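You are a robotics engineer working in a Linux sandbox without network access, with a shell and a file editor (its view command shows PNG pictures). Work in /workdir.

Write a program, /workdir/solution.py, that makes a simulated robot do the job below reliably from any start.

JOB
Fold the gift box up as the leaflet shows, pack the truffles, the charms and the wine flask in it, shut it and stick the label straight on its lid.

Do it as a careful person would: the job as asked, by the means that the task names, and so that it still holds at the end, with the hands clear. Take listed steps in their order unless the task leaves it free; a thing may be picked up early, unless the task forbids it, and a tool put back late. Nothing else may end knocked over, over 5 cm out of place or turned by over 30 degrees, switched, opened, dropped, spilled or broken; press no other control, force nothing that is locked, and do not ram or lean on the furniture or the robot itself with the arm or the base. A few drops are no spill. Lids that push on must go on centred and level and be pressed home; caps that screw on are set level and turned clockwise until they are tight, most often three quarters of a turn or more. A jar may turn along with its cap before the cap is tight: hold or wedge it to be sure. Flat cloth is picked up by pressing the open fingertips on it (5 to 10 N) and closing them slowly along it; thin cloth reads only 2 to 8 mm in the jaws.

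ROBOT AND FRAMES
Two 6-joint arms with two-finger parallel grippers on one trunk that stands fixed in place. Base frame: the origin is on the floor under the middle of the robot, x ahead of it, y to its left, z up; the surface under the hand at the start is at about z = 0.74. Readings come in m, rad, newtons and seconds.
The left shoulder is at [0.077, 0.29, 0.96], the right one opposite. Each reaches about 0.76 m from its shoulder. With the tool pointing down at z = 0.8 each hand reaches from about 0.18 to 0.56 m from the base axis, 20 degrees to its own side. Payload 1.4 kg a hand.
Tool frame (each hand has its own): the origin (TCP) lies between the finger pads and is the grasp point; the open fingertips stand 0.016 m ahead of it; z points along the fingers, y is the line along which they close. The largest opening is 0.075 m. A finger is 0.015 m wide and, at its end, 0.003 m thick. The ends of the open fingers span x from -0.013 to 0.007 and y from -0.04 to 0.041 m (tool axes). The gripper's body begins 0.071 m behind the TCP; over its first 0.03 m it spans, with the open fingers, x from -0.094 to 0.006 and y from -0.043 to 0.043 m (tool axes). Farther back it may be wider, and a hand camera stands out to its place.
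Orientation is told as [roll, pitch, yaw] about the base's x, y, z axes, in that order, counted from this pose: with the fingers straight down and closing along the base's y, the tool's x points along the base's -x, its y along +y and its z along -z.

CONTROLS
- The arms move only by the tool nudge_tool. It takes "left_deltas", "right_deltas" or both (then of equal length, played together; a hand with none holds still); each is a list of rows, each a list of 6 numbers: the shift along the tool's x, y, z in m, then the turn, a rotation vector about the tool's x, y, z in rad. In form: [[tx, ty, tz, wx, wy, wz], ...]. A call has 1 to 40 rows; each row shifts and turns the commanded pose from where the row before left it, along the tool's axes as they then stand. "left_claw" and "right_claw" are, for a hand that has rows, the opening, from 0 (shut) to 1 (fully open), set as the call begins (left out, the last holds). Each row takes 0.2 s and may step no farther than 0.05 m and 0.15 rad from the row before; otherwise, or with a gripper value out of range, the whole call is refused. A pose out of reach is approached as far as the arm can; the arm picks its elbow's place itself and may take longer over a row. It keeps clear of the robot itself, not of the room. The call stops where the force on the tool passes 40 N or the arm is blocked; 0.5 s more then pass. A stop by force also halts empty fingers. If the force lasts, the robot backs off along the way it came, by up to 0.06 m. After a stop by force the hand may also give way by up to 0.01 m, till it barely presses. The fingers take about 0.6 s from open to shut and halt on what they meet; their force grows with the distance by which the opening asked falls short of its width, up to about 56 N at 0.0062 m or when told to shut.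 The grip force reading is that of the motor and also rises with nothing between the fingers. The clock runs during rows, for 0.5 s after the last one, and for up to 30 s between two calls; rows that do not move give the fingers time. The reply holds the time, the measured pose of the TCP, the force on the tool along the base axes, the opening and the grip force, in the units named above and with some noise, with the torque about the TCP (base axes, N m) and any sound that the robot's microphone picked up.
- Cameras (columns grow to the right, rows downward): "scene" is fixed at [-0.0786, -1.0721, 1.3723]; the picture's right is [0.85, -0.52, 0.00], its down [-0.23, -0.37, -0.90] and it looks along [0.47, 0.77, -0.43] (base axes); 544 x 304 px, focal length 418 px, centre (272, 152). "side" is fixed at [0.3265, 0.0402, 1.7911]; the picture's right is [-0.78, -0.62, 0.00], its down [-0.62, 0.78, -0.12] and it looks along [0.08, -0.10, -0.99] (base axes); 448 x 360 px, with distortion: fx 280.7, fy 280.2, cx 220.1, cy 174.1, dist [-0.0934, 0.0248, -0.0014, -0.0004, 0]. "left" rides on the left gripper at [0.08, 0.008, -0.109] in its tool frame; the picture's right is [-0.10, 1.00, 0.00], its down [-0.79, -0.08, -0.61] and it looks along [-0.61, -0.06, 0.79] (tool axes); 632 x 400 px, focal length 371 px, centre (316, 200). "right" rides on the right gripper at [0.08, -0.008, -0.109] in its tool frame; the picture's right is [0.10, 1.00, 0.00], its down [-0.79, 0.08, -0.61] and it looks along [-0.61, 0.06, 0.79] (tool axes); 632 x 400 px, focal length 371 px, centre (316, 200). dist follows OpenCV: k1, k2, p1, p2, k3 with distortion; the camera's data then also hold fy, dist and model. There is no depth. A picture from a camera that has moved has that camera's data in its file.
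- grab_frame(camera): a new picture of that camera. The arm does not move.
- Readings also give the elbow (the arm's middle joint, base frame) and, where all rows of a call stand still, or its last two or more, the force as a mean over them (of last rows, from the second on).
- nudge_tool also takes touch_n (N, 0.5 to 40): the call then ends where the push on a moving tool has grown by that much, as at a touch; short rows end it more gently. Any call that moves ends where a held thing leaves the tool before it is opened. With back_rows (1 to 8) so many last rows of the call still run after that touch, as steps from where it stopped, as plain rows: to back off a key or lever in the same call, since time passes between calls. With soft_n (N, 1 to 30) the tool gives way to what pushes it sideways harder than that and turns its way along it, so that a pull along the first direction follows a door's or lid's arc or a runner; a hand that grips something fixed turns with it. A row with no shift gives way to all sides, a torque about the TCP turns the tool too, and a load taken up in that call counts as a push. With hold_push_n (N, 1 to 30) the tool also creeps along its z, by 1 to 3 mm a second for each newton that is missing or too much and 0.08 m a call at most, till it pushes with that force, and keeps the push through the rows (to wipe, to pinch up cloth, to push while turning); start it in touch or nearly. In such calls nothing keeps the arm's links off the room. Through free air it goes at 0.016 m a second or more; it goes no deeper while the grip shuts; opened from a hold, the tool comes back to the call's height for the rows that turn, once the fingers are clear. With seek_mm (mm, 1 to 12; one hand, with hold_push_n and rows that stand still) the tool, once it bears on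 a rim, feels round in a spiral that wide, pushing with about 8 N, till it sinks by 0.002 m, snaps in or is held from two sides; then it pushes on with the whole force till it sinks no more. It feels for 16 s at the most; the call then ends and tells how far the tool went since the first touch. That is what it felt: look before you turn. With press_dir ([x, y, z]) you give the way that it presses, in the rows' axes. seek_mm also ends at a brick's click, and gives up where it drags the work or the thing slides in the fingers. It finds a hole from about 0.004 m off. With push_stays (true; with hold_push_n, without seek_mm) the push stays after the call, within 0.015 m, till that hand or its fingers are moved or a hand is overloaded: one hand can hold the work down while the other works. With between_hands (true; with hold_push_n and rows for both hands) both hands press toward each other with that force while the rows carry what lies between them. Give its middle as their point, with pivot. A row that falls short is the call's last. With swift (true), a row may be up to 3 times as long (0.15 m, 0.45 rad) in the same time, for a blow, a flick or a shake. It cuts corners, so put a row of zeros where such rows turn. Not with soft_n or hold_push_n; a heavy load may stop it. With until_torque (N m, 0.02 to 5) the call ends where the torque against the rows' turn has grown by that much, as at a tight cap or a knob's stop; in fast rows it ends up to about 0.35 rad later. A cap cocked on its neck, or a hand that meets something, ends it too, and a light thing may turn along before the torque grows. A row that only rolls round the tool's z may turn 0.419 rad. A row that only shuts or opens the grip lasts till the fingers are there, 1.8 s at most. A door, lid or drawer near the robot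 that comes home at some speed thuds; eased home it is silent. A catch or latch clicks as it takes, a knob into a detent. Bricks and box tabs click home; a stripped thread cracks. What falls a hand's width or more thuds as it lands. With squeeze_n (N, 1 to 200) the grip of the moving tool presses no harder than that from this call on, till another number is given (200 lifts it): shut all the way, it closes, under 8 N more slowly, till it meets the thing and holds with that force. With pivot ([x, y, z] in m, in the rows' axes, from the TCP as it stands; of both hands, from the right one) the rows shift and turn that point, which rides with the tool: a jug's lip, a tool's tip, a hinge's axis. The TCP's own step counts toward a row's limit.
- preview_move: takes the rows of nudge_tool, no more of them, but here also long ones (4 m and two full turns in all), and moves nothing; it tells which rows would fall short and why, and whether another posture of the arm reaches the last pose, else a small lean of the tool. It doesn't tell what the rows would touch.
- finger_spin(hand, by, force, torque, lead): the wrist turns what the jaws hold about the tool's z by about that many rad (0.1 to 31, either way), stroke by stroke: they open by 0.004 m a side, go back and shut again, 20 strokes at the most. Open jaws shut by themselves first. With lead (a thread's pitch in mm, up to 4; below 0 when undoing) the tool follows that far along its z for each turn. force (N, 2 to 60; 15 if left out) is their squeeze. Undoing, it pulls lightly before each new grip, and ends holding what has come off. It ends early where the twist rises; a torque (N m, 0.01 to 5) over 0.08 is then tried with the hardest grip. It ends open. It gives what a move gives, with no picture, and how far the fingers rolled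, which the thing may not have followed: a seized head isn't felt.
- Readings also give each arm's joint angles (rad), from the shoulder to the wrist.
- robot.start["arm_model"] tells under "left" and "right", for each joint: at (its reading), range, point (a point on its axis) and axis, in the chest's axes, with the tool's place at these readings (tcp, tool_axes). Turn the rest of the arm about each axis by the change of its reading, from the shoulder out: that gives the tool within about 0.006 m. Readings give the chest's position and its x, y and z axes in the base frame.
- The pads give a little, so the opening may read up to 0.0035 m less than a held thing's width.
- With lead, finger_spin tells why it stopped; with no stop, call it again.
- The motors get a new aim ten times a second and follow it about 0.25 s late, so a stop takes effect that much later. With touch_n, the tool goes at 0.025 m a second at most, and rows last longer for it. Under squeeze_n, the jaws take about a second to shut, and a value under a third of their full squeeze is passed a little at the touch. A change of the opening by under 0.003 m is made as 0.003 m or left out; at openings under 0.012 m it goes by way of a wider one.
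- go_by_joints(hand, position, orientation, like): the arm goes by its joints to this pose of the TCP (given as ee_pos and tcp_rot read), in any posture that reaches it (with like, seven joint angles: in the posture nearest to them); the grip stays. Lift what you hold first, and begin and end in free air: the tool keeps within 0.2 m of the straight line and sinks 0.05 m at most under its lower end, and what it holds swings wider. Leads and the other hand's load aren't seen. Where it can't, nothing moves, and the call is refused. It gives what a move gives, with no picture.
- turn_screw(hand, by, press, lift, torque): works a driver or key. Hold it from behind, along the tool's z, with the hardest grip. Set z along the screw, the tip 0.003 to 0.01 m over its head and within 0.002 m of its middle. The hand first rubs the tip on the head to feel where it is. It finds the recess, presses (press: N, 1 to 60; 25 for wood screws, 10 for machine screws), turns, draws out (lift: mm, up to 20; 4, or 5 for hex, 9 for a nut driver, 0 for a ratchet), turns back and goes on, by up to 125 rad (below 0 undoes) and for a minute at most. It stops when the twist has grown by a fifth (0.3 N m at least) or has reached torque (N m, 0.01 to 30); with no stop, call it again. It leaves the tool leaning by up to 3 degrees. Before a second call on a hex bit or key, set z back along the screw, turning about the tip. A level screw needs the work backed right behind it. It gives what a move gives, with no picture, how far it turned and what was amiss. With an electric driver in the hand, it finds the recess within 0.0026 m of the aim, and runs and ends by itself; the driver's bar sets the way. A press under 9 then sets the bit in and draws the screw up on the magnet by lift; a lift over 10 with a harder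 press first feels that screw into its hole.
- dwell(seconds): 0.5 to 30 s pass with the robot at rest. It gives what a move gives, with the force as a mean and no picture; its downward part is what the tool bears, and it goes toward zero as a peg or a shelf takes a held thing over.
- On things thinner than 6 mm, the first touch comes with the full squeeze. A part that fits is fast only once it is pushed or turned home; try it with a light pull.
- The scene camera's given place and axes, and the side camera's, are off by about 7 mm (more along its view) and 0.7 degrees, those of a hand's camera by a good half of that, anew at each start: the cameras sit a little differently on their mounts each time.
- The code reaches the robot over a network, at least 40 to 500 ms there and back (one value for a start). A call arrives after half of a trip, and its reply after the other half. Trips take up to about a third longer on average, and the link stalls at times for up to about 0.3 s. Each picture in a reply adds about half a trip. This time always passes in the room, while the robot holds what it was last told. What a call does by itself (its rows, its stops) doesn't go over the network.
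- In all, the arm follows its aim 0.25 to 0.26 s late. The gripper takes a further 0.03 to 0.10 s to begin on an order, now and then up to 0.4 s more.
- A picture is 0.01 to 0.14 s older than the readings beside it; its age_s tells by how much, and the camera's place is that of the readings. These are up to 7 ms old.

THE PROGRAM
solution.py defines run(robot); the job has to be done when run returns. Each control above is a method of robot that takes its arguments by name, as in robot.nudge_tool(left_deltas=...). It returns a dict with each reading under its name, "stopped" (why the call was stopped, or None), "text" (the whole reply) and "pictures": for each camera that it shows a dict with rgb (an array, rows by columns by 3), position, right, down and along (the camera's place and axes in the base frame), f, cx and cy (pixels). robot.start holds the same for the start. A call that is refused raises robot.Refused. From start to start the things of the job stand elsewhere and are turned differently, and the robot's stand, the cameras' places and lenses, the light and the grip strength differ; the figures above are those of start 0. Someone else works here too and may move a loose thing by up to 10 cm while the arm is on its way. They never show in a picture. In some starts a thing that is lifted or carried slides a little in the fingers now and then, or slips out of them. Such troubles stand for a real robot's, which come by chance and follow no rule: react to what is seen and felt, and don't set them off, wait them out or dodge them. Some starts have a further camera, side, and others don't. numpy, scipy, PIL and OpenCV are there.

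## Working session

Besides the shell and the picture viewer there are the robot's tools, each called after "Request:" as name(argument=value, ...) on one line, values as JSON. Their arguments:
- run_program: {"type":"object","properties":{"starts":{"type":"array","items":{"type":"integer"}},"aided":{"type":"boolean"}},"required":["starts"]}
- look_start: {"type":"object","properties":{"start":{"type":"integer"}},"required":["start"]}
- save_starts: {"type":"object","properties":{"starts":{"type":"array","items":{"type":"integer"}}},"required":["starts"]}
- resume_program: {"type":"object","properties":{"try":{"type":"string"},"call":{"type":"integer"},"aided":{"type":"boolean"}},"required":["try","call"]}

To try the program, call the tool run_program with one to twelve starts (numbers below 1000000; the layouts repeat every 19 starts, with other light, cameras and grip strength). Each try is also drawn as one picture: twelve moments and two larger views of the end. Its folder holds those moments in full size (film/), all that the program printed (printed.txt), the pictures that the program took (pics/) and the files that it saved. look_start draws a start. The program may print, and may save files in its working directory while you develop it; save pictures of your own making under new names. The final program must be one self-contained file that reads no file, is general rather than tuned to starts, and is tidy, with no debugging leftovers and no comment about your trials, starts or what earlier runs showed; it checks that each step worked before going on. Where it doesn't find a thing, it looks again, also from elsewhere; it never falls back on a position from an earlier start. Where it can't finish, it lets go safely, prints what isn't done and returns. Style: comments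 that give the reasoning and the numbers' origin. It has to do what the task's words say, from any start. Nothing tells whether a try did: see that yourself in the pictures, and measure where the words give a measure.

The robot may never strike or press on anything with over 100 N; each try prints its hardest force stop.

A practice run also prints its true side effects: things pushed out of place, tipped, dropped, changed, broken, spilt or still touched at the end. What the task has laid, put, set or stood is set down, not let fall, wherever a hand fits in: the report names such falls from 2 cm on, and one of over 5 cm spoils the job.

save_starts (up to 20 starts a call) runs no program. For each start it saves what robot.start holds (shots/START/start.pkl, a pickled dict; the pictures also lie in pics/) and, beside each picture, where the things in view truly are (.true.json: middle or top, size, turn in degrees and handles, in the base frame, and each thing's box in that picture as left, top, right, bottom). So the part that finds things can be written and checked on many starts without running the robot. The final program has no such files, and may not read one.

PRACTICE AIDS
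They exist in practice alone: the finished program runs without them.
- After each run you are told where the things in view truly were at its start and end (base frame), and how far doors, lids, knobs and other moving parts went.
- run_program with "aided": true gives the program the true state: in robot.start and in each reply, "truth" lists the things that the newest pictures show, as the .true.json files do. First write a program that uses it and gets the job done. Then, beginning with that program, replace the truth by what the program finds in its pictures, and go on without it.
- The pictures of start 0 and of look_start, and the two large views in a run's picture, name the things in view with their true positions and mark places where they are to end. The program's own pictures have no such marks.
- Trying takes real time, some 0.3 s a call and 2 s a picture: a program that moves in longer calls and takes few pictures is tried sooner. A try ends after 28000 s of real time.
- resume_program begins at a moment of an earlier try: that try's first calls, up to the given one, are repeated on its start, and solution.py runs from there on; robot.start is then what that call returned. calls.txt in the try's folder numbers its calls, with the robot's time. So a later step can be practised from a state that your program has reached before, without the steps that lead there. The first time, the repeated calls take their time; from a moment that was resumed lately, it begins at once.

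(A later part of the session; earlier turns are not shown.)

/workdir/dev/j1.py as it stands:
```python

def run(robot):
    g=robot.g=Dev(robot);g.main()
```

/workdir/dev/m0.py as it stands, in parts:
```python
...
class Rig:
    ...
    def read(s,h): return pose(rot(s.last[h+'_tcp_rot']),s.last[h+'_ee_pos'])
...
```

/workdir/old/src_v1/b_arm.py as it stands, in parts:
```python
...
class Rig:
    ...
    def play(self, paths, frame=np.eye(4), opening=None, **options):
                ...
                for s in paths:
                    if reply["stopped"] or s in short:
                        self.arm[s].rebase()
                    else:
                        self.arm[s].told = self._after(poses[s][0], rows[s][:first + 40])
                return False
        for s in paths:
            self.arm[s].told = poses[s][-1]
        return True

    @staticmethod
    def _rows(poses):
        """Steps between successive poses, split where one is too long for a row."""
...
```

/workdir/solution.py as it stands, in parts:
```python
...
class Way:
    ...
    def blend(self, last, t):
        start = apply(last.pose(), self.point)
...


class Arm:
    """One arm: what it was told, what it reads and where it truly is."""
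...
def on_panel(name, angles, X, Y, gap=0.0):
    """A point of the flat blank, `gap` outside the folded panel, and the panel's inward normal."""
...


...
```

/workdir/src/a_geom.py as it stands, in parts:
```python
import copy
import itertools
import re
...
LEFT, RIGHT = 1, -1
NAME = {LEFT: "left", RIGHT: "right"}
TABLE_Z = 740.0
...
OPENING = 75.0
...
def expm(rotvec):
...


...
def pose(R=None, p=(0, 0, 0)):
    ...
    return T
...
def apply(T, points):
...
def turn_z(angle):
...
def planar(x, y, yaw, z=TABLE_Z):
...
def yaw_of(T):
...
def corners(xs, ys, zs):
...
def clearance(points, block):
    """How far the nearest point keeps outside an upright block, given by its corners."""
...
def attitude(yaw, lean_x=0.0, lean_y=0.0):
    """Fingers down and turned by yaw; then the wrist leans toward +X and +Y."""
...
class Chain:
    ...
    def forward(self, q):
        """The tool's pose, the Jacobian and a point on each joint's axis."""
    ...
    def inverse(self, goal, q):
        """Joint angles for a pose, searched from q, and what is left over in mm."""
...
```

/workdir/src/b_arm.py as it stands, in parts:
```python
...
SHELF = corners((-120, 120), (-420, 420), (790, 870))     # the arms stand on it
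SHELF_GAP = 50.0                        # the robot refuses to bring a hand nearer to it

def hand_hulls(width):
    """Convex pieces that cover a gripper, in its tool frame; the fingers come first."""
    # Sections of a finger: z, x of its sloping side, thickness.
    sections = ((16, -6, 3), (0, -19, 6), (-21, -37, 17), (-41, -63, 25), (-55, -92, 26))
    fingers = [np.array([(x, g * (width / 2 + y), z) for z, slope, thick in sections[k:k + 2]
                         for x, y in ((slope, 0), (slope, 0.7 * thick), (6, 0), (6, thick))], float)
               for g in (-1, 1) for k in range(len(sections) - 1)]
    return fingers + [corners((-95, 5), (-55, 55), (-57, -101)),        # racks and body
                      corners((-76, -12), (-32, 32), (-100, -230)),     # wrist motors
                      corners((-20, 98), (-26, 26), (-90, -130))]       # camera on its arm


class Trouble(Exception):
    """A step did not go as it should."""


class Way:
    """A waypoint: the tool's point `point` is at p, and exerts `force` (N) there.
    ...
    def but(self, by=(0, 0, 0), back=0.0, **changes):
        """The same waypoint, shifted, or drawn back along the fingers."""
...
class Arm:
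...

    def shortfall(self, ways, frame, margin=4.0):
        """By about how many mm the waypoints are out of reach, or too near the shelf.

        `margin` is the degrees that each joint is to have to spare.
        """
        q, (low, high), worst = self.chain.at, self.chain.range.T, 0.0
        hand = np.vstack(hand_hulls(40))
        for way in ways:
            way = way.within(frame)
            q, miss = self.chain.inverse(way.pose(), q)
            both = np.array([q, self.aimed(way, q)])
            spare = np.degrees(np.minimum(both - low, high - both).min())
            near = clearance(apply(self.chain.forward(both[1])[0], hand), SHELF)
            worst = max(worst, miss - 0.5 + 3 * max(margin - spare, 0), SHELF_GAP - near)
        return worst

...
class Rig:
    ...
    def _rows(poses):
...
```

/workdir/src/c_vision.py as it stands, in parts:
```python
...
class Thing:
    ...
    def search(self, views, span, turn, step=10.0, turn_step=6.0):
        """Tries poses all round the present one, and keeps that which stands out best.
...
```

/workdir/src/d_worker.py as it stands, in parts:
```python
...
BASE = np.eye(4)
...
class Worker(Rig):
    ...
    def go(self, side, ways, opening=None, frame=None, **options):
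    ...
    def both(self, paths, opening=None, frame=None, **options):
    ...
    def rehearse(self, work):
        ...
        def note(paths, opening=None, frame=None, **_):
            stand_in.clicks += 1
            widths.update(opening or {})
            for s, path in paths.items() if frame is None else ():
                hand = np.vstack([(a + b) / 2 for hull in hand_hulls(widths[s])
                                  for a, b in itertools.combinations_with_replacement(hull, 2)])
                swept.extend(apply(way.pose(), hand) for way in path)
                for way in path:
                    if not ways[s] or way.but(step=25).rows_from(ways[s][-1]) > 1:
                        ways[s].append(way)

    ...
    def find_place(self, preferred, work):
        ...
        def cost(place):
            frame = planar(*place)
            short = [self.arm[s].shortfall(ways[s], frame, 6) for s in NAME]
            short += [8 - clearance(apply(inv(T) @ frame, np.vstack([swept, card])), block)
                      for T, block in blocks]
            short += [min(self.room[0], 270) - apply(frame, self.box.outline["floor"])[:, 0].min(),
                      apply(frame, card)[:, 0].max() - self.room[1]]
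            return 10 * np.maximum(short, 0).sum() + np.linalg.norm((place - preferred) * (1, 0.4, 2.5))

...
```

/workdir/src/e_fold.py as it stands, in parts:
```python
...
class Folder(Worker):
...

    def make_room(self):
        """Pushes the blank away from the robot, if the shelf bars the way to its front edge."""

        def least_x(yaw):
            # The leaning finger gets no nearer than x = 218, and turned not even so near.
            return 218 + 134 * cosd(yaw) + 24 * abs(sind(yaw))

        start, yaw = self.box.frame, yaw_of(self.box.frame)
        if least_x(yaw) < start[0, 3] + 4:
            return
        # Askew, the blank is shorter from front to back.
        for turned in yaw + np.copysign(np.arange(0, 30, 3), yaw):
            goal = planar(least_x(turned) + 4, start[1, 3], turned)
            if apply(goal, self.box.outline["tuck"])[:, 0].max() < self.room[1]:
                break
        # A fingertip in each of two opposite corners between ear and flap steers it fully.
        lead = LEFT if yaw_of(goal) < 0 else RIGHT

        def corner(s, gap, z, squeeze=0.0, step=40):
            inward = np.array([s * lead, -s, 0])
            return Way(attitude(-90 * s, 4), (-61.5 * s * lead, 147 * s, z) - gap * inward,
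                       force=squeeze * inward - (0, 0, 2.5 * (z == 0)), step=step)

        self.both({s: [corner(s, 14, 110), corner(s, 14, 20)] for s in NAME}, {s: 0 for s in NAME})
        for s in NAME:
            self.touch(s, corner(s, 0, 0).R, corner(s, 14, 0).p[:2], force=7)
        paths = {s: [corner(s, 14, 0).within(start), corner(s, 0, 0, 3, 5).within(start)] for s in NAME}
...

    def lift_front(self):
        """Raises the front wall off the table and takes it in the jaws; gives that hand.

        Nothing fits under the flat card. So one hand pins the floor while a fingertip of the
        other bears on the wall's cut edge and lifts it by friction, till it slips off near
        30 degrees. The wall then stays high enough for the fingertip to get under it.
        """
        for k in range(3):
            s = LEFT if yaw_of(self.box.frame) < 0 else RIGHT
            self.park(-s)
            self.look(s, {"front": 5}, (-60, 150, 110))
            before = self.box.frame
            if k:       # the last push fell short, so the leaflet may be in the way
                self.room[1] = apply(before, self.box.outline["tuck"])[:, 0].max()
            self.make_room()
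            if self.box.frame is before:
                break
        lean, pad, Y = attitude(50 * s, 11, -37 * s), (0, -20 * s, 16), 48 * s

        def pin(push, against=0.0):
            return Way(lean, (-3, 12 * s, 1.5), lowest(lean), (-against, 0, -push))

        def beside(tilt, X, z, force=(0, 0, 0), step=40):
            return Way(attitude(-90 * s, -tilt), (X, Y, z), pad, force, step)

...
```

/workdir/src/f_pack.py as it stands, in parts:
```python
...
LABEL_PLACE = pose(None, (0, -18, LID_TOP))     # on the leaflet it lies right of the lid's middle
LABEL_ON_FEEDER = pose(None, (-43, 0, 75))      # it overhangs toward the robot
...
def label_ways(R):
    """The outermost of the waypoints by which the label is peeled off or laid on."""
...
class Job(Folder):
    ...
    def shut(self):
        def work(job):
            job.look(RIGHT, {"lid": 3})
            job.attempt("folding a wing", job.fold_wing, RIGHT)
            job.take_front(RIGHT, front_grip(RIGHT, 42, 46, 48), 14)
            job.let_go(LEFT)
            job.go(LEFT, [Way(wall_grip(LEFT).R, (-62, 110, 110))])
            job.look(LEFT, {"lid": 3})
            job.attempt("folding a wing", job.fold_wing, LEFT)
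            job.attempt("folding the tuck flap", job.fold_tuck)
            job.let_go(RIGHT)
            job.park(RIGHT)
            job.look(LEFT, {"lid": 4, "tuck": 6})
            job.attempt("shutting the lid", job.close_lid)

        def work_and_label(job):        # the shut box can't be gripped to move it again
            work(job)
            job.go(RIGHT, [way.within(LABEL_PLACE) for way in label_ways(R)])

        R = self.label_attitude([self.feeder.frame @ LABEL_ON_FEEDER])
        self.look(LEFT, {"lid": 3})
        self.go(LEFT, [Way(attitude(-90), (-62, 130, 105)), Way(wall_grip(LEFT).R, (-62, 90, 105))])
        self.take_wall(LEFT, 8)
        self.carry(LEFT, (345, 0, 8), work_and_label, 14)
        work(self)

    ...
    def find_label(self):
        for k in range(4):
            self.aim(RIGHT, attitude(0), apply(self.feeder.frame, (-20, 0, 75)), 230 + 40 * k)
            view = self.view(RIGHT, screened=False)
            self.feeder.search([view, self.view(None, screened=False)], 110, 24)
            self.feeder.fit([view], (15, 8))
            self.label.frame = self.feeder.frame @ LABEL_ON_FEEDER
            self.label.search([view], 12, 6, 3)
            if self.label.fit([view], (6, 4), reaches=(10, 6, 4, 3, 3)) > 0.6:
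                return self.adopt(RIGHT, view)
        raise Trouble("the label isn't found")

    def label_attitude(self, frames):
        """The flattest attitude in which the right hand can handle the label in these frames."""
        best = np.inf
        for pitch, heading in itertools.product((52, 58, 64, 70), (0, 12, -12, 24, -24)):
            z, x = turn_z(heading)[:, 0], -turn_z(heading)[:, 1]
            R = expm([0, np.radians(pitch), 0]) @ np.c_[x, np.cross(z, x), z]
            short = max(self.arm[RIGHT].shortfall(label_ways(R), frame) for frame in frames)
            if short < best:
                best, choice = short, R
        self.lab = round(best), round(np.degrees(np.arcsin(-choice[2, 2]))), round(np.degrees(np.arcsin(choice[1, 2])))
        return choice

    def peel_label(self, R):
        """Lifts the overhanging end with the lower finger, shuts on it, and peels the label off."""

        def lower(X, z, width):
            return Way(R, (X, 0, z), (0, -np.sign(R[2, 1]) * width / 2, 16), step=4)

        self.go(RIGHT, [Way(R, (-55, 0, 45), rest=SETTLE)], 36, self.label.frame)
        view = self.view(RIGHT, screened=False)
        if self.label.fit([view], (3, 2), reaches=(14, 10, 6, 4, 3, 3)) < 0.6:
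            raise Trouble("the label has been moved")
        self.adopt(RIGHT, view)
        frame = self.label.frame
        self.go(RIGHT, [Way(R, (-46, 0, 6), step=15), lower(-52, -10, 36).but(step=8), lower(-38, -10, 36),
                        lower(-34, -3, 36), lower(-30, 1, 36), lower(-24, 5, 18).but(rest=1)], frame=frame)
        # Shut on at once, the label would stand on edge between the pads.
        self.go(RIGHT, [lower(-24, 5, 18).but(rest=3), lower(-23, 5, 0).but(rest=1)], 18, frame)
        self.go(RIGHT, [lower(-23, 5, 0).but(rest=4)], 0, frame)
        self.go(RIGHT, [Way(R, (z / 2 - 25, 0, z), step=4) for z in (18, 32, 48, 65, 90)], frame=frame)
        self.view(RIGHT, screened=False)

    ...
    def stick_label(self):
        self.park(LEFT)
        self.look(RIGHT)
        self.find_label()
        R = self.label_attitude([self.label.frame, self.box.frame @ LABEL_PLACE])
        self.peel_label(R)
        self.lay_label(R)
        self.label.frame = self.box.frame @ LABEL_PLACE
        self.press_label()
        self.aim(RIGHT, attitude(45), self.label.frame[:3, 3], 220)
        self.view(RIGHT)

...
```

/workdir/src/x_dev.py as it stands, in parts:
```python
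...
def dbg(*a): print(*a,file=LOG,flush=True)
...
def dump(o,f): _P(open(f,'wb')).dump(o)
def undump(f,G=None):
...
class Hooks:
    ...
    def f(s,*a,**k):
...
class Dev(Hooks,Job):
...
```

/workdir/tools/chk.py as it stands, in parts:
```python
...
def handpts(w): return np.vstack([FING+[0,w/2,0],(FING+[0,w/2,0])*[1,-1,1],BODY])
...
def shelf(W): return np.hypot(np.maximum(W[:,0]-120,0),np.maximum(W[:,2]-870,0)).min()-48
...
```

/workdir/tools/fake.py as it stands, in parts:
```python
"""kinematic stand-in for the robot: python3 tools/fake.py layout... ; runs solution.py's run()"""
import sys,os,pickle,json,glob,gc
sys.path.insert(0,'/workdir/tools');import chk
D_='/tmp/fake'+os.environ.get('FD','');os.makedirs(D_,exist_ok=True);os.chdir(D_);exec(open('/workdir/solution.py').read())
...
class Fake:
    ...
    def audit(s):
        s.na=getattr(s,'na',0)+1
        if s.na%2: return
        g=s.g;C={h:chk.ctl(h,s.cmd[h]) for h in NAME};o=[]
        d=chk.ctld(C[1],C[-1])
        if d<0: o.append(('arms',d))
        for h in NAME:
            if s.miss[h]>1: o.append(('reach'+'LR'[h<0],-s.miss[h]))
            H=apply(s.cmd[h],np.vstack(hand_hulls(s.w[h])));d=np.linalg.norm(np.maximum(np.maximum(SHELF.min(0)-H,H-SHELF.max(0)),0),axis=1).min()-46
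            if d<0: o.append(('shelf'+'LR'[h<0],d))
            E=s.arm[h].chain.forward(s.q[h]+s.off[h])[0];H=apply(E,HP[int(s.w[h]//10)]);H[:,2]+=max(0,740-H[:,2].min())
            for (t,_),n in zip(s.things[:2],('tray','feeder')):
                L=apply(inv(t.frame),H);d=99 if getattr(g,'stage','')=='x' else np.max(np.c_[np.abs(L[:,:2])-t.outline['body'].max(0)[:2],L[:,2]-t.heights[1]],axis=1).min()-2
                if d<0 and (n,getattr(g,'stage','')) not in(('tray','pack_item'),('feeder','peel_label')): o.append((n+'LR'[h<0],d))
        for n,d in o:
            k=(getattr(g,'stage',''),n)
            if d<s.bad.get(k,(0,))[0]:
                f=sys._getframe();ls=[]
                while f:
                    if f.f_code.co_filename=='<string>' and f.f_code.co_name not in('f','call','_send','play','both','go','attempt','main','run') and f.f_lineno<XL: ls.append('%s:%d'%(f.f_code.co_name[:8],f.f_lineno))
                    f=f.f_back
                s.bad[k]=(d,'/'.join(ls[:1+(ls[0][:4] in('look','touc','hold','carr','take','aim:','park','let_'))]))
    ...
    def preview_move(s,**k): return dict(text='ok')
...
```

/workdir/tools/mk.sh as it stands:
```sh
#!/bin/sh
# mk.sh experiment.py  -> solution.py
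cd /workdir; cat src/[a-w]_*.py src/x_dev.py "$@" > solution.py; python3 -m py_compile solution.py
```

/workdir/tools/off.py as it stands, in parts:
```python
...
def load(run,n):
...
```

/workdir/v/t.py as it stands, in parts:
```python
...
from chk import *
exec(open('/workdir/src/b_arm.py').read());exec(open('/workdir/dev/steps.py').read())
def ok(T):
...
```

```bash
cd /workdir && cat > dev/j2.py <<'E'
def run(robot):
    g=Dev(robot);rs=np.random.RandomState(0);out=[]
    for s in(1,-1):
      g.both({-s:[Way(attitude(45*s,0,-15*s),(310,-400*s,TABLE_Z+250))],s:[Way(attitude(0),(360,100*s,TABLE_Z+150))]},frame=BASE)
      for w in(0,75):
        g.go(s,[g.arm[s].way.but(rest=3)],w,BASE);a=g.arm[s]
        for i in range(70):
            R=attitude(s*rs.uniform(-115,65),rs.uniform(-38,10),s*rs.uniform(-15,50));z=740+rs.uniform(0,1)**2*130;y=s*rs.uniform(0,260)
            W=[Way(R,(x,y,z)) for x in range(350,120,-6)]
            if a.chain.inverse(W[0].pose(),a.chain.at)[1]>1: continue
            t=robot.preview_move(**{a.name+'_deltas':g._rows([a.told]+[u.pose() for u in W])})['text']
            out.append((s,w,R,y,z,t))
    dump(out,'prev.pkl');dbg(len(out));dbg(out[0][-1][:500]);dbg(out[1][-1][:500])
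E
tools/mk.sh dev/j2.py
```

```text
(no output)
```

Request:
run_program(starts=[7], aided=true)

```text
start 7: the program ran to its end; ended at 63 s after 286 calls; force stops 0; side effects: none; picture: runs/078_start7/film.png
truly, at the start (base frame, m): gift box middle [0.383, 0.024, 0.741], turned -70.0 degrees; truffles middle [0.388, 0.352, 0.753], turned 74.0 degrees; gift box inside top [0.387, 0.026, 0.743], turned -70.0 degrees; charms middle [0.47, 0.328, 0.753], turned 74.0 degrees; wine flask middle [0.307, 0.376, 0.755], turned 164.0 degrees; label middle [0.395, -0.358, 0.815], turned -105.0 degrees; gift box left inner wall middle [0.313, 0.218, 0.741], turned to 0.0 degrees (shut 90.0, open 0.0); gift box left wall top middle [0.326, 0.182, 0.741], turned to 0.0 degrees (shut 90.0, open 0.0); gift box left outer wall middle [0.339, 0.146, 0.741], turned to -0.0 degrees (shut 90.0, open 0.0); gift box front wall middle [0.297, -0.007, 0.741], turned to 0.0 degrees (shut 90.0, open 0.0); gift box right front ear middle [0.338, -0.115, 0.741], turned to -0.0 degrees (shut 90.0, open 0.0); gift box left back ear middle [0.429, 0.164, 0.741], turned to 0.0 degrees (shut 90.0, open 0.0); gift box left front ear middle [0.259, 0.101, 0.741], turned to -0.0 degrees (shut 90.0, open 0.0); gift tray middle [0.388, 0.352, 0.746], turned 74.0 degrees; gift box right outer wall middle [0.428, -0.097, 0.741], turned to -0.0 degrees (shut 90.0, open 0.0); gift box left lid wing middle [0.517, 0.189, 0.741], turned to 0.0 degrees (shut 90.0, open 0.0)
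truly, at the end (base frame, m): gift box middle [0.383, 0.024, 0.741], turned -70.0 degrees; truffles middle [0.388, 0.352, 0.753], turned 74.0 degrees; gift box inside top [0.387, 0.026, 0.743], turned -70.0 degrees; charms middle [0.47, 0.328, 0.753], turned 74.0 degrees; wine flask middle [0.307, 0.376, 0.755], turned 164.0 degrees; label middle [0.395, -0.358, 0.815], turned -105.0 degrees; gift box right front ear middle [0.338, -0.115, 0.741], turned to -0.0 degrees (shut 90.0, open 0.0); gift box right outer wall middle [0.428, -0.097, 0.741], turned to -0.0 degrees (shut 90.0, open 0.0); gift box right wall top middle [0.441, -0.133, 0.741], turned to 0.0 degrees (shut 90.0, open 0.0); gift box right inner wall middle [0.454, -0.169, 0.741], turned to 0.0 degrees (shut 90.0, open 0.0); gift box front wall middle [0.297, -0.007, 0.741], turned to 0.0 degrees (shut 90.0, open 0.0); gift box right back ear middle [0.508, -0.053, 0.741], turned to 0.0 degrees (shut 90.0, open 0.0); gift box back wall middle [0.47, 0.056, 0.741], turned to -0.0 degrees (shut 90.0, open 0.0); gift tray middle [0.388, 0.352, 0.746], turned 74.0 degrees; gift box left front ear middle [0.259, 0.101, 0.741], turned to -0.0 degrees (shut 90.0, open 0.0); gift box right lid wing middle [0.592, -0.015, 0.741], turned to 0.0 degrees (shut 90.0, open 0.0)
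truly, parts that move: gift box left inner wall turns from 90 (shut) to 0 (open) degrees: 0 at the start, 0 to 0 on the way, 0 at the end; gift box left wall top turns from 90 (shut) to 0 (open) degrees: 0 at the start, 0 to 0 on the way, 0 at the end; gift box left outer wall turns from 90 (shut) to 0 (open) degrees: -0 at the start, -0 to -0 on the way, -0 at the end; gift box front wall turns from 90 (shut) to 0 (open) degrees: 0 at the start, 0 to 0 on the way, 0 at the end; gift box right front ear turns from 90 (shut) to 0 (open) degrees: -0 at the start, -0 to -0 on the way, -0 at the end; gift box left back ear turns from 90 (shut) to 0 (open) degrees: 0 at the start, 0 to 0 on the way, 0 at the end; gift box left front ear turns from 90 (shut) to 0 (open) degrees: -0 at the start, -0 to -0 on the way, -0 at the end; gift box right outer wall turns from 90 (shut) to 0 (open) degrees: -0 at the start, -0 to -0 on the way, -0 at the end
```

```bash
cd /workdir && cat runs/078_start7/dbg.txt | cut -c1-600; cat > v/t23.py <<'E'
import sys;sys.path.insert(0,'/workdir/tools')
from off import *
import collections
D=undump('runs/078_start7/prev.pkl',globals())
print(collections.Counter(re.sub(r'[-\d.]+','#',d[-1])[:170] for d in D).most_common(6))
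E
python3 v/t23.py
```

```text
280
left hand would fall short: row 29, 30, 31, 32, 33, 34, 35, 36, 37, 38, 39 (row 29: the arm would meet the robot's body; short by 0.004 m and 0.0 rad; no clear posture reaches the last pose from here)
left hand would fall short: row 32, 33, 34, 35, 36, 37, 38, 39 (row 32: the arm would meet the robot's body; short by 0.007 m and 0.0 rad; no clear posture reaches the last pose from here; it does with the tool turned by [-0.157, 0.105, -0.175] rad about the base axes)
[("left hand would fall short: row #, #, #, #, #, #, #, #, #, #, # (row #: the arm would meet the robot's body; short by # m and # rad; no clear posture reaches the last pos", 11), ("left hand would fall short: row #, #, #, #, #, #, #, #, #, #, #, #, #, #, #, #, #, # (row #: the arm would meet the robot's body; short by # m and # rad; no clear posture", 9), ("left hand would fall short: row #, #, #, #, #, #, #, #, #, #, #, #, #, #, #, #, #, #, #, #, #, #, #, #, #, #, # (row #: the arm would meet the robot's body; short by # m ", 8), ("left hand would fall short: row #, #, #, #, #, #, #, #, #, #, #, #, #, #, # (row #: the arm would meet the robot's body; short by # m and # rad; no clear posture reaches ", 8), ("left hand would fall short: row #, #, #, #, #, #, #, #, #, #, #, #, #, #, #, #, #, #, #, # (row #: the arm would meet the robot's body; short by # m and # rad; no clear p", 8), ("right hand would fall short: row #, #, #, #, #, #, #, #, #, #, #, # (row #: the arm would meet the robot's body; short by # m and # rad; no clear posture reaches the last", 8)]
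```

```bash
cd /workdir && cat > v/t23.py <<'E'
import sys;sys.path.insert(0,'/workdir/tools');import chk
from off import *
D=undump('runs/078_start7/prev.pkl',globals());S=[]
for s,w,R,y,z,t in D:
    m=re.search(r"\(row (\d+): the arm would meet the robot's body; short by ([\d.]+) m",t)
    if m and int(m.group(1))>1: S.append((s,w,Way(R,(350-6*(int(m.group(1))-1)+3,y,z)).pose()))
print(len(S))
def rep(n,f):
    d=np.array([f(s,w,T) for s,w,T in S]);print(n,np.percentile(d,[0,5,25,50,75,95,100]));return d
rep('hull40',lambda s,w,T:clearance(apply(T,np.vstack(hand_hulls(40))),SHELF))
rep('hullw',lambda s,w,T:clearance(apply(T,np.vstack(hand_hulls(w))),SHELF))
rep('pts',lambda s,w,T:clearance(apply(T,chk.handpts(w)[::3]),SHELF))
TT=np.array([T for s,w,T in S]);ss=np.array([s for s,w,T in S]);ww=np.array([w for s,w,T in S]);t=np.linspace(0,1,9)[:,None]
def dist(P):
    W=np.einsum('nij,nkj->nki',TT[:,:3,:3],P)+TT[:,None,:3,3];return np.hypot(np.maximum(W[...,0]-X0[0],0),np.maximum(W[...,2]-X0[1],0)).min(1)
def model(x,all=False):
    global X0;X0=(120,870);o=[]
    for c in x.reshape(-1,7):
        P=c[:3]+t*(c[3:6]-c[:3]);P=P[None]*np.c_[ss*0+1,ss,ss*0+1][:,None];o.append(dist(P)-c[6])
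    return np.array(o) if all else np.min(o,0)
x0=np.array([-42,0,-30,-42,0,-170,85, 80,8,-109,90,8,-120,65, 0,0,0,-20,0,-40,60.])
r=least_squares(lambda x:np.r_[model(x),(x-x0)/30],x0,loss='soft_l1',f_scale=3);print(r.x.reshape(-1,7));e=model(r.x);print(np.percentile(e,[0,5,25,50,75,95,100]),np.bincount(model(r.x,1).argmin(0)),e[ww==0].mean(),e[ww==75].mean())
E
python3 v/t23.py
```

```text
268
hull40 [-30.9  -6.8  14.8  25.4  36.8  45.6  58.3]
hullw [-30.9  -6.8  16.2  25.6  36.0  43.1  53.0]
pts [-27.0  -7.0  19.1  29.3  40.2  46.8  56.8]
[[ -46.6   11.8  -31.6  -43.9   10.2 -169.1   62.2]
 [  80.1    8.5 -107.2  131.0   50.9 -136.7    0.0]
 [ 352.1 -341.7  -25.7   65.1  144.5   46.3    0.0]]
[-0.0 -0.0 -0.0 -0.0 -0.0 -0.0  0.4] [  3  30 235] -0.0008922212091698464 -0.00011275112531609091
```

```bash
cd /workdir && cat >> v/t23.py <<'E'
print()
def sdist(P,b):
    W=np.einsum('nij,nkj->nki',TT[:,:3,:3],P)+TT[:,None,:3,3];d=np.stack([W[...,0]-b[0],W[...,2]-b[1],b[2]-W[...,2],np.abs(W[...,1])-b[3]],-1);d=np.stack([d[...,0],np.maximum(d[...,1],d[...,2]),d[...,3]],-1)
    return (np.linalg.norm(np.maximum(d,0),axis=2)+np.minimum(d.max(2),0)).min(1)
def model(x,all=False):
    o=[]
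    for c in x[4:].reshape(-1,7):
        P=c[:3]+t*(c[3:6]-c[:3]);P=P[None]*np.c_[ss*0+1,ss,ss*0+1][:,None];o.append(sdist(P,x[:4])-c[6])
    return np.array(o) if all else np.min(o,0)
x0=np.array([120,870,790,420,-42,0,-30,-42,0,-170,70, 80,8,-109,90,8,-120,30, 0,0,0,-60,0,-50,50.]);best=None
for k in range(12):
    r=least_squares(lambda x:np.r_[model(x),(x-x0)/20],x0+np.random.randn(len(x0))*10*(k>0),loss='soft_l1',f_scale=3)
    if best is None or r.cost<best.cost: best=r
r=best;print(r.x[:4]);print(r.x[4:].reshape(-1,7));e=model(r.x);print(np.percentile(e,[0,5,25,50,75,95,100]),np.bincount(model(r.x,1).argmin(0)),e[ww==0].mean(),e[ww==75].mean())
for i in np.argsort(-abs(e))[:6]: print(round(e[i]),TT[i][:3,3],TT[i][:3,2]*10,TT[i][:3,0]*10)
E
python3 v/t23.py | tail -12
```

```text
[228.0 922.4 733.9 427.4]
[[ -23.8    2.0  -57.6  -99.7   -1.3  -72.0  -19.5]
 [  61.8   -6.0 -101.9   83.5    9.9 -118.7  -48.6]
 [  -0.7  -14.0    4.0  -59.7   24.4  -42.6  -49.5]]
[-28.4 -16.8  -4.2  -0.1   3.5  16.3  51.6] [106 126  36] -3.402612238682071 4.041016084342708
52 [252.8 262.0 850.6] [ 2.7 -5.2 -8.1] [-9.6 -2.3 -1.7]
32 [224.7 184.0 870.1] [ 1.5 -4.2 -8.9] [-9.8  0.3 -1.7]
-28 [217.4 250.8 798.9] [ 2.3 -0.9 -9.7] [ 2.0  9.8 -0.4]
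27 [ 218.9 -211.0  852.7] [ 1.3  7.5 -6.5] [-9.8  0.2 -1.7]
-26 [207.5 237.1 792.9] [ 0.9 -2.5 -9.6] [ 2.3  9.5 -2.2]
26 [231.5 191.5 870.1] [ 4.7  0.5 -8.8] [-6.5  6.9 -3.1]
```

```bash
cd /workdir && cat > v/t24.py <<'E'
import sys;sys.path.insert(0,'/workdir/tools');import chk
from off import *
D=undump('runs/078_start7/prev.pkl',globals());S=[]
for s,w,R,y,z,t in D:
    m=re.search(r"\(row (\d+): the arm would meet the robot's body; short by ([\d.]+) m",t)
    if m and int(m.group(1))>1: S.append((s,w,Way(R,(350-6*(int(m.group(1))-1)+3,y,z)).pose()))
im=np.zeros((420,900,3),'f4');HP={w:chk.handpts(w)[::2] for w in(0,75)}
for s,w,T in S:
    P=apply(T,HP[w]);b=np.clip((np.abs(P[:,1])//110).astype(int),0,2);u=((P[:,0]-50)*1.3).astype(int);v=((1030-P[:,2])*1.3).astype(int);ok=(u>=0)&(u<298)&(v>=0)&(v<420)
    cam=HP[w][:,0]>10
    im[v[ok],(u+300*b)[ok],np.where(cam,2,1)[ok]]=255
for b in range(3): cv2.rectangle(im,(300*b,int(160*1.3)),(300*b+91,int(240*1.3)),(255,255,0))
cv2.imwrite('v/a.png',im)
E
python3 v/t24.py
```

```text
[ WARN:0@0.886] global loadsave.cpp:1063 imwrite_ Unsupported depth image for selected encoder is fallbacked to CV_8U.
```

View /workdir/v/a.png

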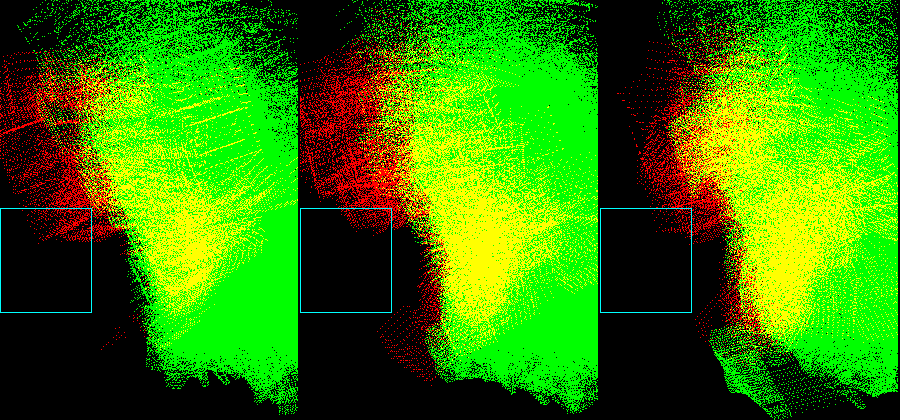

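```bash
cd /workdir && cat > v/t24.py <<'E'
import sys;sys.path.insert(0,'/workdir/tools');import chk
from off import *
D=undump('runs/078_start7/prev.pkl',globals());S=[]
for s,w,R,y,z,t in D:
    m=re.search(r"\(row (\d+): the arm would meet the robot's body; short by ([\d.]+) m",t)
    if m and int(m.group(1))>1: S.append((s,w,Way(R,(350-6*(int(m.group(1))-1)+3,y,z)).pose()))
TT=np.array([T for s,w,T in S]);ss=np.array([s for s,w,T in S]);ww=np.array([w for s,w,T in S]);t=np.linspace(0,1,9)[:,None]
def sdist(P,b):
    W=np.einsum('nij,nkj->nki',TT[:,:3,:3],P)+TT[:,None,:3,3];d=np.stack([W[...,0]-b[0],np.maximum(W[...,2]-b[1],b[2]-W[...,2])],-1)
    return (np.linalg.norm(np.maximum(d,0),axis=2)+np.minimum(d.max(2),0)).min(1)
def model(x,all=False):
    o=[]
    for c in x[3:].reshape(-1,7):
        P=c[:3]+t*(c[3:6]-c[:3]);P=P[None]*np.c_[ss*0+1,ss,ss*0+1][:,None];o.append(sdist(P,x[:3])-c[6])
    return np.array(o) if all else np.min(o,0)
x0=np.array([120,830,790,-42,0,-50,-42,0,-170,60, 80,8,-109,90,8,-120,25, 0,0,0,-60,0,-50,50.]);best=None;sg=np.r_[5,10,10,[20]*21]
for k in range(25):
    r=least_squares(lambda x:np.r_[model(x),(x-x0)/sg],x0+np.random.randn(len(x0))*10*(k>0),loss='soft_l1',f_scale=3)
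    if best is None or r.cost<best.cost: best=r
r=best;print(r.x[:3]);print(r.x[3:].reshape(-1,7));e=model(r.x);print(np.percentile(e,[0,5,25,50,75,95,100]),np.bincount(model(r.x,1).argmin(0)),e[ww==0].mean(),e[ww==75].mean())
for i in np.argsort(-abs(e))[:10]: print(round(e[i]),ww[i],TT[i][:3,3],TT[i][:3,2]*10,TT[i][:3,0]*10)
E
python3 v/t24.py
```

```text
[208.6 896.7 739.7]
[[ -16.8   -3.5  -71.9  -89.2   -8.0  -75.5   -3.5]
 [  86.3    7.7 -119.4   74.1   29.6 -102.3  -31.8]
 [ -10.0   -2.6  -11.3  -61.9   26.2  -46.7  -13.0]]
[-28.1 -15.3  -3.8   0.2   4.1  16.0  39.7] [ 82 115  71] -3.8352029029530508 4.264977540385155
40 0 [252.8 262.0 850.6] [ 2.7 -5.2 -8.1] [-9.6 -2.3 -1.7]
37 0 [224.7 184.0 870.1] [ 1.5 -4.2 -8.9] [-9.8  0.3 -1.7]
36 0 [ 228.3 -192.5  864.0] [ 2.9  1.4 -9.5] [-7.7 -5.4 -3.2]
36 0 [231.5 191.5 870.1] [ 4.7  0.5 -8.8] [-6.5  6.9 -3.1]
-28 0 [170.3  -2.5 844.6] [ 1.7  2.4 -9.6] [-1.6  9.7  2.1]
-23 0 [167.4  22.6 847.1] [-0.2  1.5 -9.9] [-6.6  7.4  1.3]
22 75 [ 226.6 -252.4  798.2] [ 0.3  2.6 -9.7] [-3.7 -9.0 -2.5]
22 75 [228.2   9.2 849.0] [ 3.0 -0.3 -9.5] [2.3 9.7 0.4]
-21 0 [217.4 250.8 798.9] [ 2.3 -0.9 -9.7] [ 2.0  9.8 -0.4]
20 75 [227.1 165.4 778.1] [-0.0 -7.4 -6.8] [-0.7  6.8 -7.3]
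```

```bash
cd /workdir && cat > v/t24.py <<'E'
import sys;sys.path.insert(0,'/workdir/tools');import chk
from off import *
D=undump('runs/078_start7/prev.pkl',globals());S=[]
for s,w,R,y,z,t in D:
    m=re.search(r"\(row (\d+): the arm would meet the robot's body; short by ([\d.]+) m",t)
    if m and int(m.group(1))>1: S.append((s,w,Way(R,(350-6*(int(m.group(1))-1)+3,y,z)).pose()))
HP={w:chk.handpts(w)[::3] for w in(0,75)};cam=HP[0][:,0]>10;fing=HP[0][:,2]>-54
W=np.array([apply(T,HP[w])*(1,s,1) for s,w,T in S]);G=[cam,fing&~cam,~fing&~cam]
def parts(x):
    d=np.stack([W[...,0]-x[0],W[...,2]-x[1]],-1);a=np.linalg.norm(np.maximum(d,0),axis=2)+np.minimum(d.max(2),0)
    d=np.stack([np.hypot(W[...,0]-77,W[...,1]-290)-x[5],W[...,2]-x[6]],-1);b=np.linalg.norm(np.maximum(d,0),axis=2)+np.minimum(d.max(2),0)
    return np.array([u[:,g].min(1)-x[2+k] for u in(a,b) for k,g in enumerate(G)])
x0=np.array([120,835,15,30,30,50,1000.]);r=least_squares(lambda x:np.r_[parts(x).min(0),(x-x0)/np.r_[3,20,20,20,20,20,50]],x0,loss='soft_l1',f_scale=3);print(r.x);p=parts(r.x);e=p.min(0);k=p.argmin(0)
for j in range(6):
    if (k==j).any(): print(j,(k==j).sum(),np.percentile(e[k==j],[0,5,25,50,75,95,100]))
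for i in np.argsort(-abs(e))[:10]: s,w,T=S[i];print(round(e[i]),k[i],w,T[:3,3]*(1,s,1),T[:3,2]*(10,10*s,10),T[:3,0]*(10,10*s,10))
E
python3 v/t24.py
```

```text
[ 169.7  863.2  -13.2   -7.1  -18.8   46.2 1000.0]
0 116 [-46.1 -14.6  -7.1   0.1   4.8   7.5  10.4]
1 108 [-28.3  -5.1  -2.7  -0.3   2.4  12.9  18.1]
2 29 [-5.0 -4.6 -1.9 -0.1  2.0  6.9 10.9]
3 14 [-14.2 -10.1  -3.9  -0.3  13.0  17.2  18.7]
4 1 [-2.7 -2.7 -2.7 -2.7 -2.7 -2.7 -2.7]
-46 0 75 [233.7  36.8 752.0] [ 3.3 -7.3 -6.0] [-7.0  2.4 -6.7]
-33 0 75 [223.9 116.8 752.0] [ 2.0 -7.0 -6.9] [-5.9  4.7 -6.5]
-28 1 75 [187.2 256.1 752.0] [-1.4 -7.6 -6.4] [-4.1 -5.4  7.3]
19 3 0 [252.8 262.0 850.6] [ 2.7 -5.2 -8.1] [-9.6 -2.3 -1.7]
18 1 75 [272.0 181.4 829.4] [ 5.6 -1.5 -8.1] [ 2.1  9.8 -0.4]
16 3 0 [231.5 191.5 870.1] [ 4.7  0.5 -8.8] [-6.5  6.9 -3.1]
-16 1 75 [186.7 110.9 771.2] [-1.1 -7.5 -6.5] [-7.6 -3.6  5.4]
-16 0 0 [224.1  80.8 786.2] [ 1.8 -7.1 -6.8] [-4.1  5.8 -7.1]
-16 0 0 [235.1 237.1 753.6] [ 2.4 -5.3 -8.1] [-4.5  6.8 -5.8]
15 1 75 [262.5  32.8 777.2] [ 4.1  0.9 -9.1] [1.8 9.7 1.7]
```

```bash
cd /workdir && sed -i 's/d=np.stack(\[W\[...,0\]-x\[0\],W\[...,2\]-x\[1\]\],-1)/d=np.stack([W[...,0]-x[0],np.maximum(W[...,2]-x[1],x[7]-W[...,2])],-1)/; s/x0=np.array(\[120,835,15,30,30,50,1000.\])/x0=np.array([120,835,35,40,35,30,1000.,810])/; s/np.r_\[3,20,20,20,20,20,50\]/np.r_[10,20,20,20,20,20,50,20]/' v/t24.py && python3 v/t24.py
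```

```text
[ 176.6  859.7  -15.2  -10.3  -22.7   49.6 1080.5  802.7]
0 116 [-12.7 -11.3  -3.7  -0.0   3.2   7.3  11.0]
1 104 [-8.3 -6.5 -2.8 -0.3  4.3 10.3 14.5]
2 29 [-5.2 -4.7 -2.6  0.3  2.8 12.1 13.9]
3 17 [-15.7 -10.6  -4.5   1.4   7.1  15.4  17.3]
4 1 [-2.8 -2.8 -2.8 -2.8 -2.8 -2.8 -2.8]
5 1 [-2.7 -2.7 -2.7 -2.7 -2.7 -2.7 -2.7]
17 3 0 [252.8 262.0 850.6] [ 2.7 -5.2 -8.1] [-9.6 -2.3 -1.7]
-16 3 0 [174.2 194.7 850.4] [ 3.0 -3.6 -8.9] [-2.6  8.6 -4.3]
15 3 0 [231.5 191.5 870.1] [ 4.7  0.5 -8.8] [-6.5  6.9 -3.1]
15 1 75 [272.0 181.4 829.4] [ 5.6 -1.5 -8.1] [ 2.1  9.8 -0.4]
14 2 75 [262.5  32.8 777.2] [ 4.1  0.9 -9.1] [1.8 9.7 1.7]
14 3 0 [228.3 192.5 864.0] [ 2.9 -1.4 -9.5] [-7.7  5.4 -3.2]
13 3 0 [224.7 184.0 870.1] [ 1.5 -4.2 -8.9] [-9.8  0.3 -1.7]
13 2 75 [264.2  54.6 763.3] [ 3.0  1.8 -9.4] [3.3 9.0 2.8]
-13 0 75 [236.4 267.3 774.4] [ 1.6 -4.6 -8.7] [-5.6  6.8 -4.7]
-13 0 0 [268.0 137.3 756.5] [ 4.3 -0.4 -9.0] [-5.5  7.8 -3.0]
```

```bash
cd /workdir && python3 - <<'E'
p='src/b_arm.py';s=open(p).read()
a=s.index("SHELF = ");b=s.index("def hand_hulls")
s=s[:a]+'''# The robot keeps its hands off the shelf that the arms stand on, and off their feet.
SHELF = corners((-160, 160), (-420, 420), (812, 847))
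BODY = [SHELF] + [corners((40, 112), (250 * s, 330 * s), (847, 1000)) for s in NAME]


'''+s[b:]
s=s.replace('''class Trouble(''','''@functools.cache
def hand_points(width):
    """The corners of those pieces, and the points half way between them."""
    return np.vstack([(a + b) / 2 for hull in hand_hulls(width)
                      for a, b in itertools.combinations_with_replacement(hull, 2)])


class Trouble(''')
s=s.replace('''        hand = np.vstack(hand_hulls(40))
''','')
s=s.replace('''            near = clearance(apply(self.chain.forward(both[1])[0], hand), SHELF)
            worst = max(worst, miss - 0.5 + 3 * max(margin - spare, 0), SHELF_GAP - near)''','''            hand = apply(self.chain.forward(both[1])[0], hand_points(width))
            near = min(clearance(hand, block) for block in BODY)
            worst = max(worst, miss - 0.5 + 3 * max(margin - spare, 0), 12 - near)''')
s=s.replace("def shortfall(self, ways, frame, margin=4.0):","def shortfall(self, ways, frame, margin=4.0, width=OPENING):").replace("or too near the shelf.","or too near the robot's body.")
open(p,'w').write(s)
p='src/a_geom.py';s=open(p).read()
s=s.replace("import itertools","import functools\nimport itertools")
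open(p,'w').write(s)
p='src/d_worker.py';s=open(p).read()
s=s.replace('''                hand = np.vstack([(a + b) / 2 for hull in hand_hulls(widths[s])
                                  for a, b in itertools.combinations_with_replacement(hull, 2)])
                swept.extend(apply(way.pose(), hand) for way in path)''','''                swept.extend(apply(way.pose(), hand_points(widths[s])) for way in path)''')
s=s.replace("shortfall(ways[s], frame, 6)","shortfall(ways[s], frame, 6, 40)")
open(p,'w').write(s)
E
cat > v/t25.py <<'E'
import sys;sys.path.insert(0,'/workdir/tools')
from off import *
D=undump('runs/078_start7/prev.pkl',globals());S=[]
for s,w,R,y,z,t in D:
    m=re.search(r"\(row (\d+): the arm would meet the robot's body; short by ([\d.]+) m",t)
    if m and int(m.group(1))>1: S.append((s,w,Way(R,(350-6*(int(m.group(1))-1)+3,y,z)).pose()))
d=np.array([[clearance(apply(T,hand_points(w)),b) for b in BODY] for s,w,T in S]);print(np.percentile(d.min(1),[0,5,25,50,75,90,95,100]),np.percentile(d.min(1)[d.argmin(1)==0],[0,5,25,50,75,90,95,100]))
for lean,yaw,x in((4,0,191),(17,0,209),(17,-30,245)):
    print(clearance(apply(Way(turn_z(yaw)@attitude(-90,-lean),(x,20,740),(0,-20,16)).pose(),hand_points(40)),SHELF))
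E
python3 v/t25.py
```

```text
[-20.1 -14.3  -7.5  -0.6   3.7   6.4   9.4  20.7] [-17.0 -14.1  -6.2  -0.2   3.9   6.4   9.4  20.7]
-10.54160676478574
-8.615942151192598
-8.615942151192598
```

```bash
cd /workdir && python3 - <<'E'
p='src/b_arm.py';s=open(p).read()
s=s.replace("12 - near)","8 - near)")
open(p,'w').write(s)
p='src/e_fold.py';s=open(p).read()
a=s.index("        def least_x(yaw):");b=s.index("        # A fingertip in each")
s=s[:a]+'''        def barred(frame, spare):
            # The hand's hulls are 16 mm too generous on this side.
            way = Way(attitude(-90 * s, -17), (-134, 48 * s, 0), (0, -20 * s, 16))
            return self.arm[s].shortfall([way], frame, 0, 40) > 16 - spare

        start, yaw = self.box.frame, yaw_of(self.box.frame)
        if not barred(start, 3):
            return False
        # Askew, the blank is shorter from front to back.
        for turned in yaw - s * np.arange(0, 30, 3):
            goals = [planar(start[0, 3] + dx, start[1, 3], turned) for dx in range(0, 160, 4)]
            goal = next((goal for goal in goals if not barred(goal, 8)), start)
            if apply(goal, self.box.outline["tuck"])[:, 0].max() < self.room[1]:
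                break
'''+s[b:]
s=s.replace("def make_room(self):","def make_room(self, s):")
s=s.replace('''if the shelf bars the way to its front edge."""

''','''if the shelf bars hand s from its front edge.

        Gives whether it had to.
        """

''')
a=s.index("        lead = LEFT if");b=s.index("    def lift_front")
blk=s[a:b]
blk=blk.replace("        lead = LEFT if yaw_of(goal) < 0 else RIGHT\n\n","\n").replace("lead","S_")
import re
blk=re.sub(r"\bs\b","h",blk).replace("S_","s").rstrip()+"\n        return True\n\n"
s=s[:a]+blk+s[b:]
s=s.replace('''            before = self.box.frame
            if k: ''','''            if k: ''').replace("apply(before, self.box.outline","apply(self.box.frame, self.box.outline")
s=s.replace('''            self.make_room()
            if self.box.frame is before:
''','''            if not self.make_room(s):
''')
open(p,'w').write(s)
p='src/f_pack.py';s=open(p).read()
a=s.index("    def label_attitude");b=s.index("    def peel_label")
s=s[:a]+'''    def label_attitude(self, box_weight):
        """The flattest attitude in which the right hand can take the label, and lay it."""
        best, frames = np.inf, (self.label.frame, self.box.frame @ LABEL_PLACE)
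        for pitch, heading, roll in itertools.product((52, 58, 64, 70), (0, 12, -12, 24, -24), (1, -1)):
            z, x = turn_z(heading)[:, 0], -roll * turn_z(heading)[:, 1]
            R = expm([0, np.radians(pitch), 0]) @ np.c_[x, np.cross(z, x), z]
            short = [self.arm[RIGHT].shortfall(label_ways(R), frame, 4, 36) for frame in frames]
            cost = short[0] + box_weight * short[1] + (pitch + abs(heading)) / 20
            if cost < best:
                best, choice = cost, R
                self.lab = np.round(short).tolist(), pitch, heading, roll
        return choice

'''+s[b:]
s=s.replace("        R = self.label_attitude([self.feeder.frame @ LABEL_ON_FEEDER])\n","        self.label.frame = self.feeder.frame @ LABEL_ON_FEEDER\n        R = self.label_attitude(0.02)\n")
s=s.replace("self.label_attitude([self.label.frame, self.box.frame @ LABEL_PLACE])","self.label_attitude(1)")
open(p,'w').write(s)
p='tools/fake.py';s=open(p).read()
a=s.index("            H=apply(s.cmd[h],np.vstack(hand_hulls");b=s.index("            if d<0: o.append(('shelf'")
s=s[:a]+"            H=apply(s.cmd[h],hand_points(round(s.w[h])));d=min(clearance(H,b) for b in BODY)+(7 if g.__dict__.get('stage')=='lift_front' else -2)\n"+s[b:]
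s=s.replace("(0,-20*s,16)","(0,-20*s,16)")
open(p,'w').write(s)
E
sed -n '/def make_room/,/def lift_front/p' src/e_fold.py | tail -24; tools/mk.sh dev/j1.py; export OMP_NUM_THREADS=1; (python3 tools/fake.py 1 3 10 4 & FD=2 python3 tools/fake.py 5 12 13 16; wait)
```

```text
            if apply(goal, self.box.outline["tuck"])[:, 0].max() < self.room[1]:
                break
        # A fingertip in each of two opposite corners between ear and flap steers it fully.

        def corner(h, gap, z, squeeze=0.0, step=40):
            inward = np.array([h * s, -h, 0])
            return Way(attitude(-90 * h, 4), (-61.5 * h * s, 147 * h, z) - gap * inward,
                       force=squeeze * inward - (0, 0, 2.5 * (z == 0)), step=step)

        self.both({h: [corner(h, 14, 110), corner(h, 14, 20)] for h in NAME}, {h: 0 for h in NAME})
        for h in NAME:
            self.touch(h, corner(h, 0, 0).R, corner(h, 14, 0).p[:2], force=7)
        paths = {h: [corner(h, 14, 0).within(start), corner(h, 0, 0, 3, 5).within(start)] for h in NAME}
        for t in np.linspace(0, 1, 7)[1:]:
            frame = planar(*((1 - t) * start + t * goal)[:2, 3], (1 - t) * yaw + t * yaw_of(goal))
            for h in NAME:
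                paths[h].append(corner(h, 0, 0, 3, 8).within(frame))
        self.both(paths, frame=BASE)
        self.box.frame = goal
        self.both({h: [corner(h, 0, 0, 3).but(rest=3), corner(h, 6, 1, step=5), corner(h, 10, 15, step=7),
                       corner(h, 14, 110)] for h in NAME})
        return True

    def lift_front(self):
1 t=681 311,-55,1 335,-94,0 345,0,3 331,51,0 358,1,27 342,-13,14 ([0.0, 0.0], 52, 24, -1) 
     reachR-8@fold_win:1566 reachR-1@withdraw:793
5 t=662 308,-59,-1 330,-103,2 345,-1,3 332,49,1 358,-1,27 343,-17,14 ([0.0, 2.0], 70, 12, -1) 
     arms-1@lift_fro:1184 arms-2@lock_wal:1359 reachR-10@fold_win:1566
3 t=680 313,-25,1 328,-59,3 345,0,3 331,50,1 359,-1,27 355,8,14 ([0.0, 0.0], 52, 24, -1) 
     reachR-6@fold_win:1566 reachR-6@withdraw:793
12 t=681 310,-54,0 333,-102,0 345,0,3 330,49,0 358,0,27 334,-18,15 ([0.0, 0.0], 52, 24, -1) 
     
10 t=679 308,-26,0 331,-66,2 345,0,3 330,49,0 357,1,27 340,-17,14 ([0.0, 0.0], 52, 24, -1) 
     
13 t=663 310,-37,0 325,-65,2 345,-1,3 330,50,0 357,1,27 347,-5,14 ([0.0, 0.0], 52, 24, -1) 
     reachR-5@fold_win:1566 reachR-5@withdraw:793
4 t=667 316,-141,0 326,-180,0 351,-44,5 329,-6,2 358,-12,27 334,-8,9 ([0.0, 0.0], 58, 0, 1) 
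     
16 t=666 310,-20,0 330,-10,0 345,1,3 331,91,2 358,-1,27 340,4,16 ([0.0, 0.0], 52, 24, -1) 
     reachR-8@fold_win:1566 reachR-2@withdraw:793
```

```bash
cd /workdir && sed -n '1566p' solution.py; grep -h "out of reach" runs/*/dbg.txt | cut -c1-200 | grep "row [0-9]*, " | head -3; cat > v/t26.py <<'E'
import sys;sys.path.insert(0,'/workdir/tools')
from off import *
d=pickle.load(open('shots/7/start.pkl','rb'));a=Arm(-1,d);s=-1;B=planar(343,-17,14)
p,n=on_panel(('wing',s),{'back':89},188,130*s,16);b=Way(attitude(10*s,0,45*s),p)
W=[Way(attitude(90),(-30,-180,125)),b.but((-20,-75,60))];q=a.chain.at
for t in np.linspace(0,1,6):
    q,e=a.chain.inverse(B@W[1].blend(W[0],t).pose(),q);print(round(e),np.degrees(q))
E
python3 v/t26.py
```

```text
        self.go(s, [behind.but((-20, 75 * s, 60), step=40), behind.but((0, 45 * s, 35), step=20), behind], 0)
0 [ 26.6  14.7 111.0  54.4  90.0 -77.4]
0 [ 20.0  24.9  93.5  67.4  81.7 -65.6]
0 [ 13.5  35.0  76.8  79.0  73.0 -54.0]
5 [  7.5  44.1  61.8  88.0  64.3 -42.0]
48 [  2.0  51.2  50.2  88.0  55.6 -28.8]
41 [ -2.7  53.0  48.7  88.0  47.4 -13.1]
```

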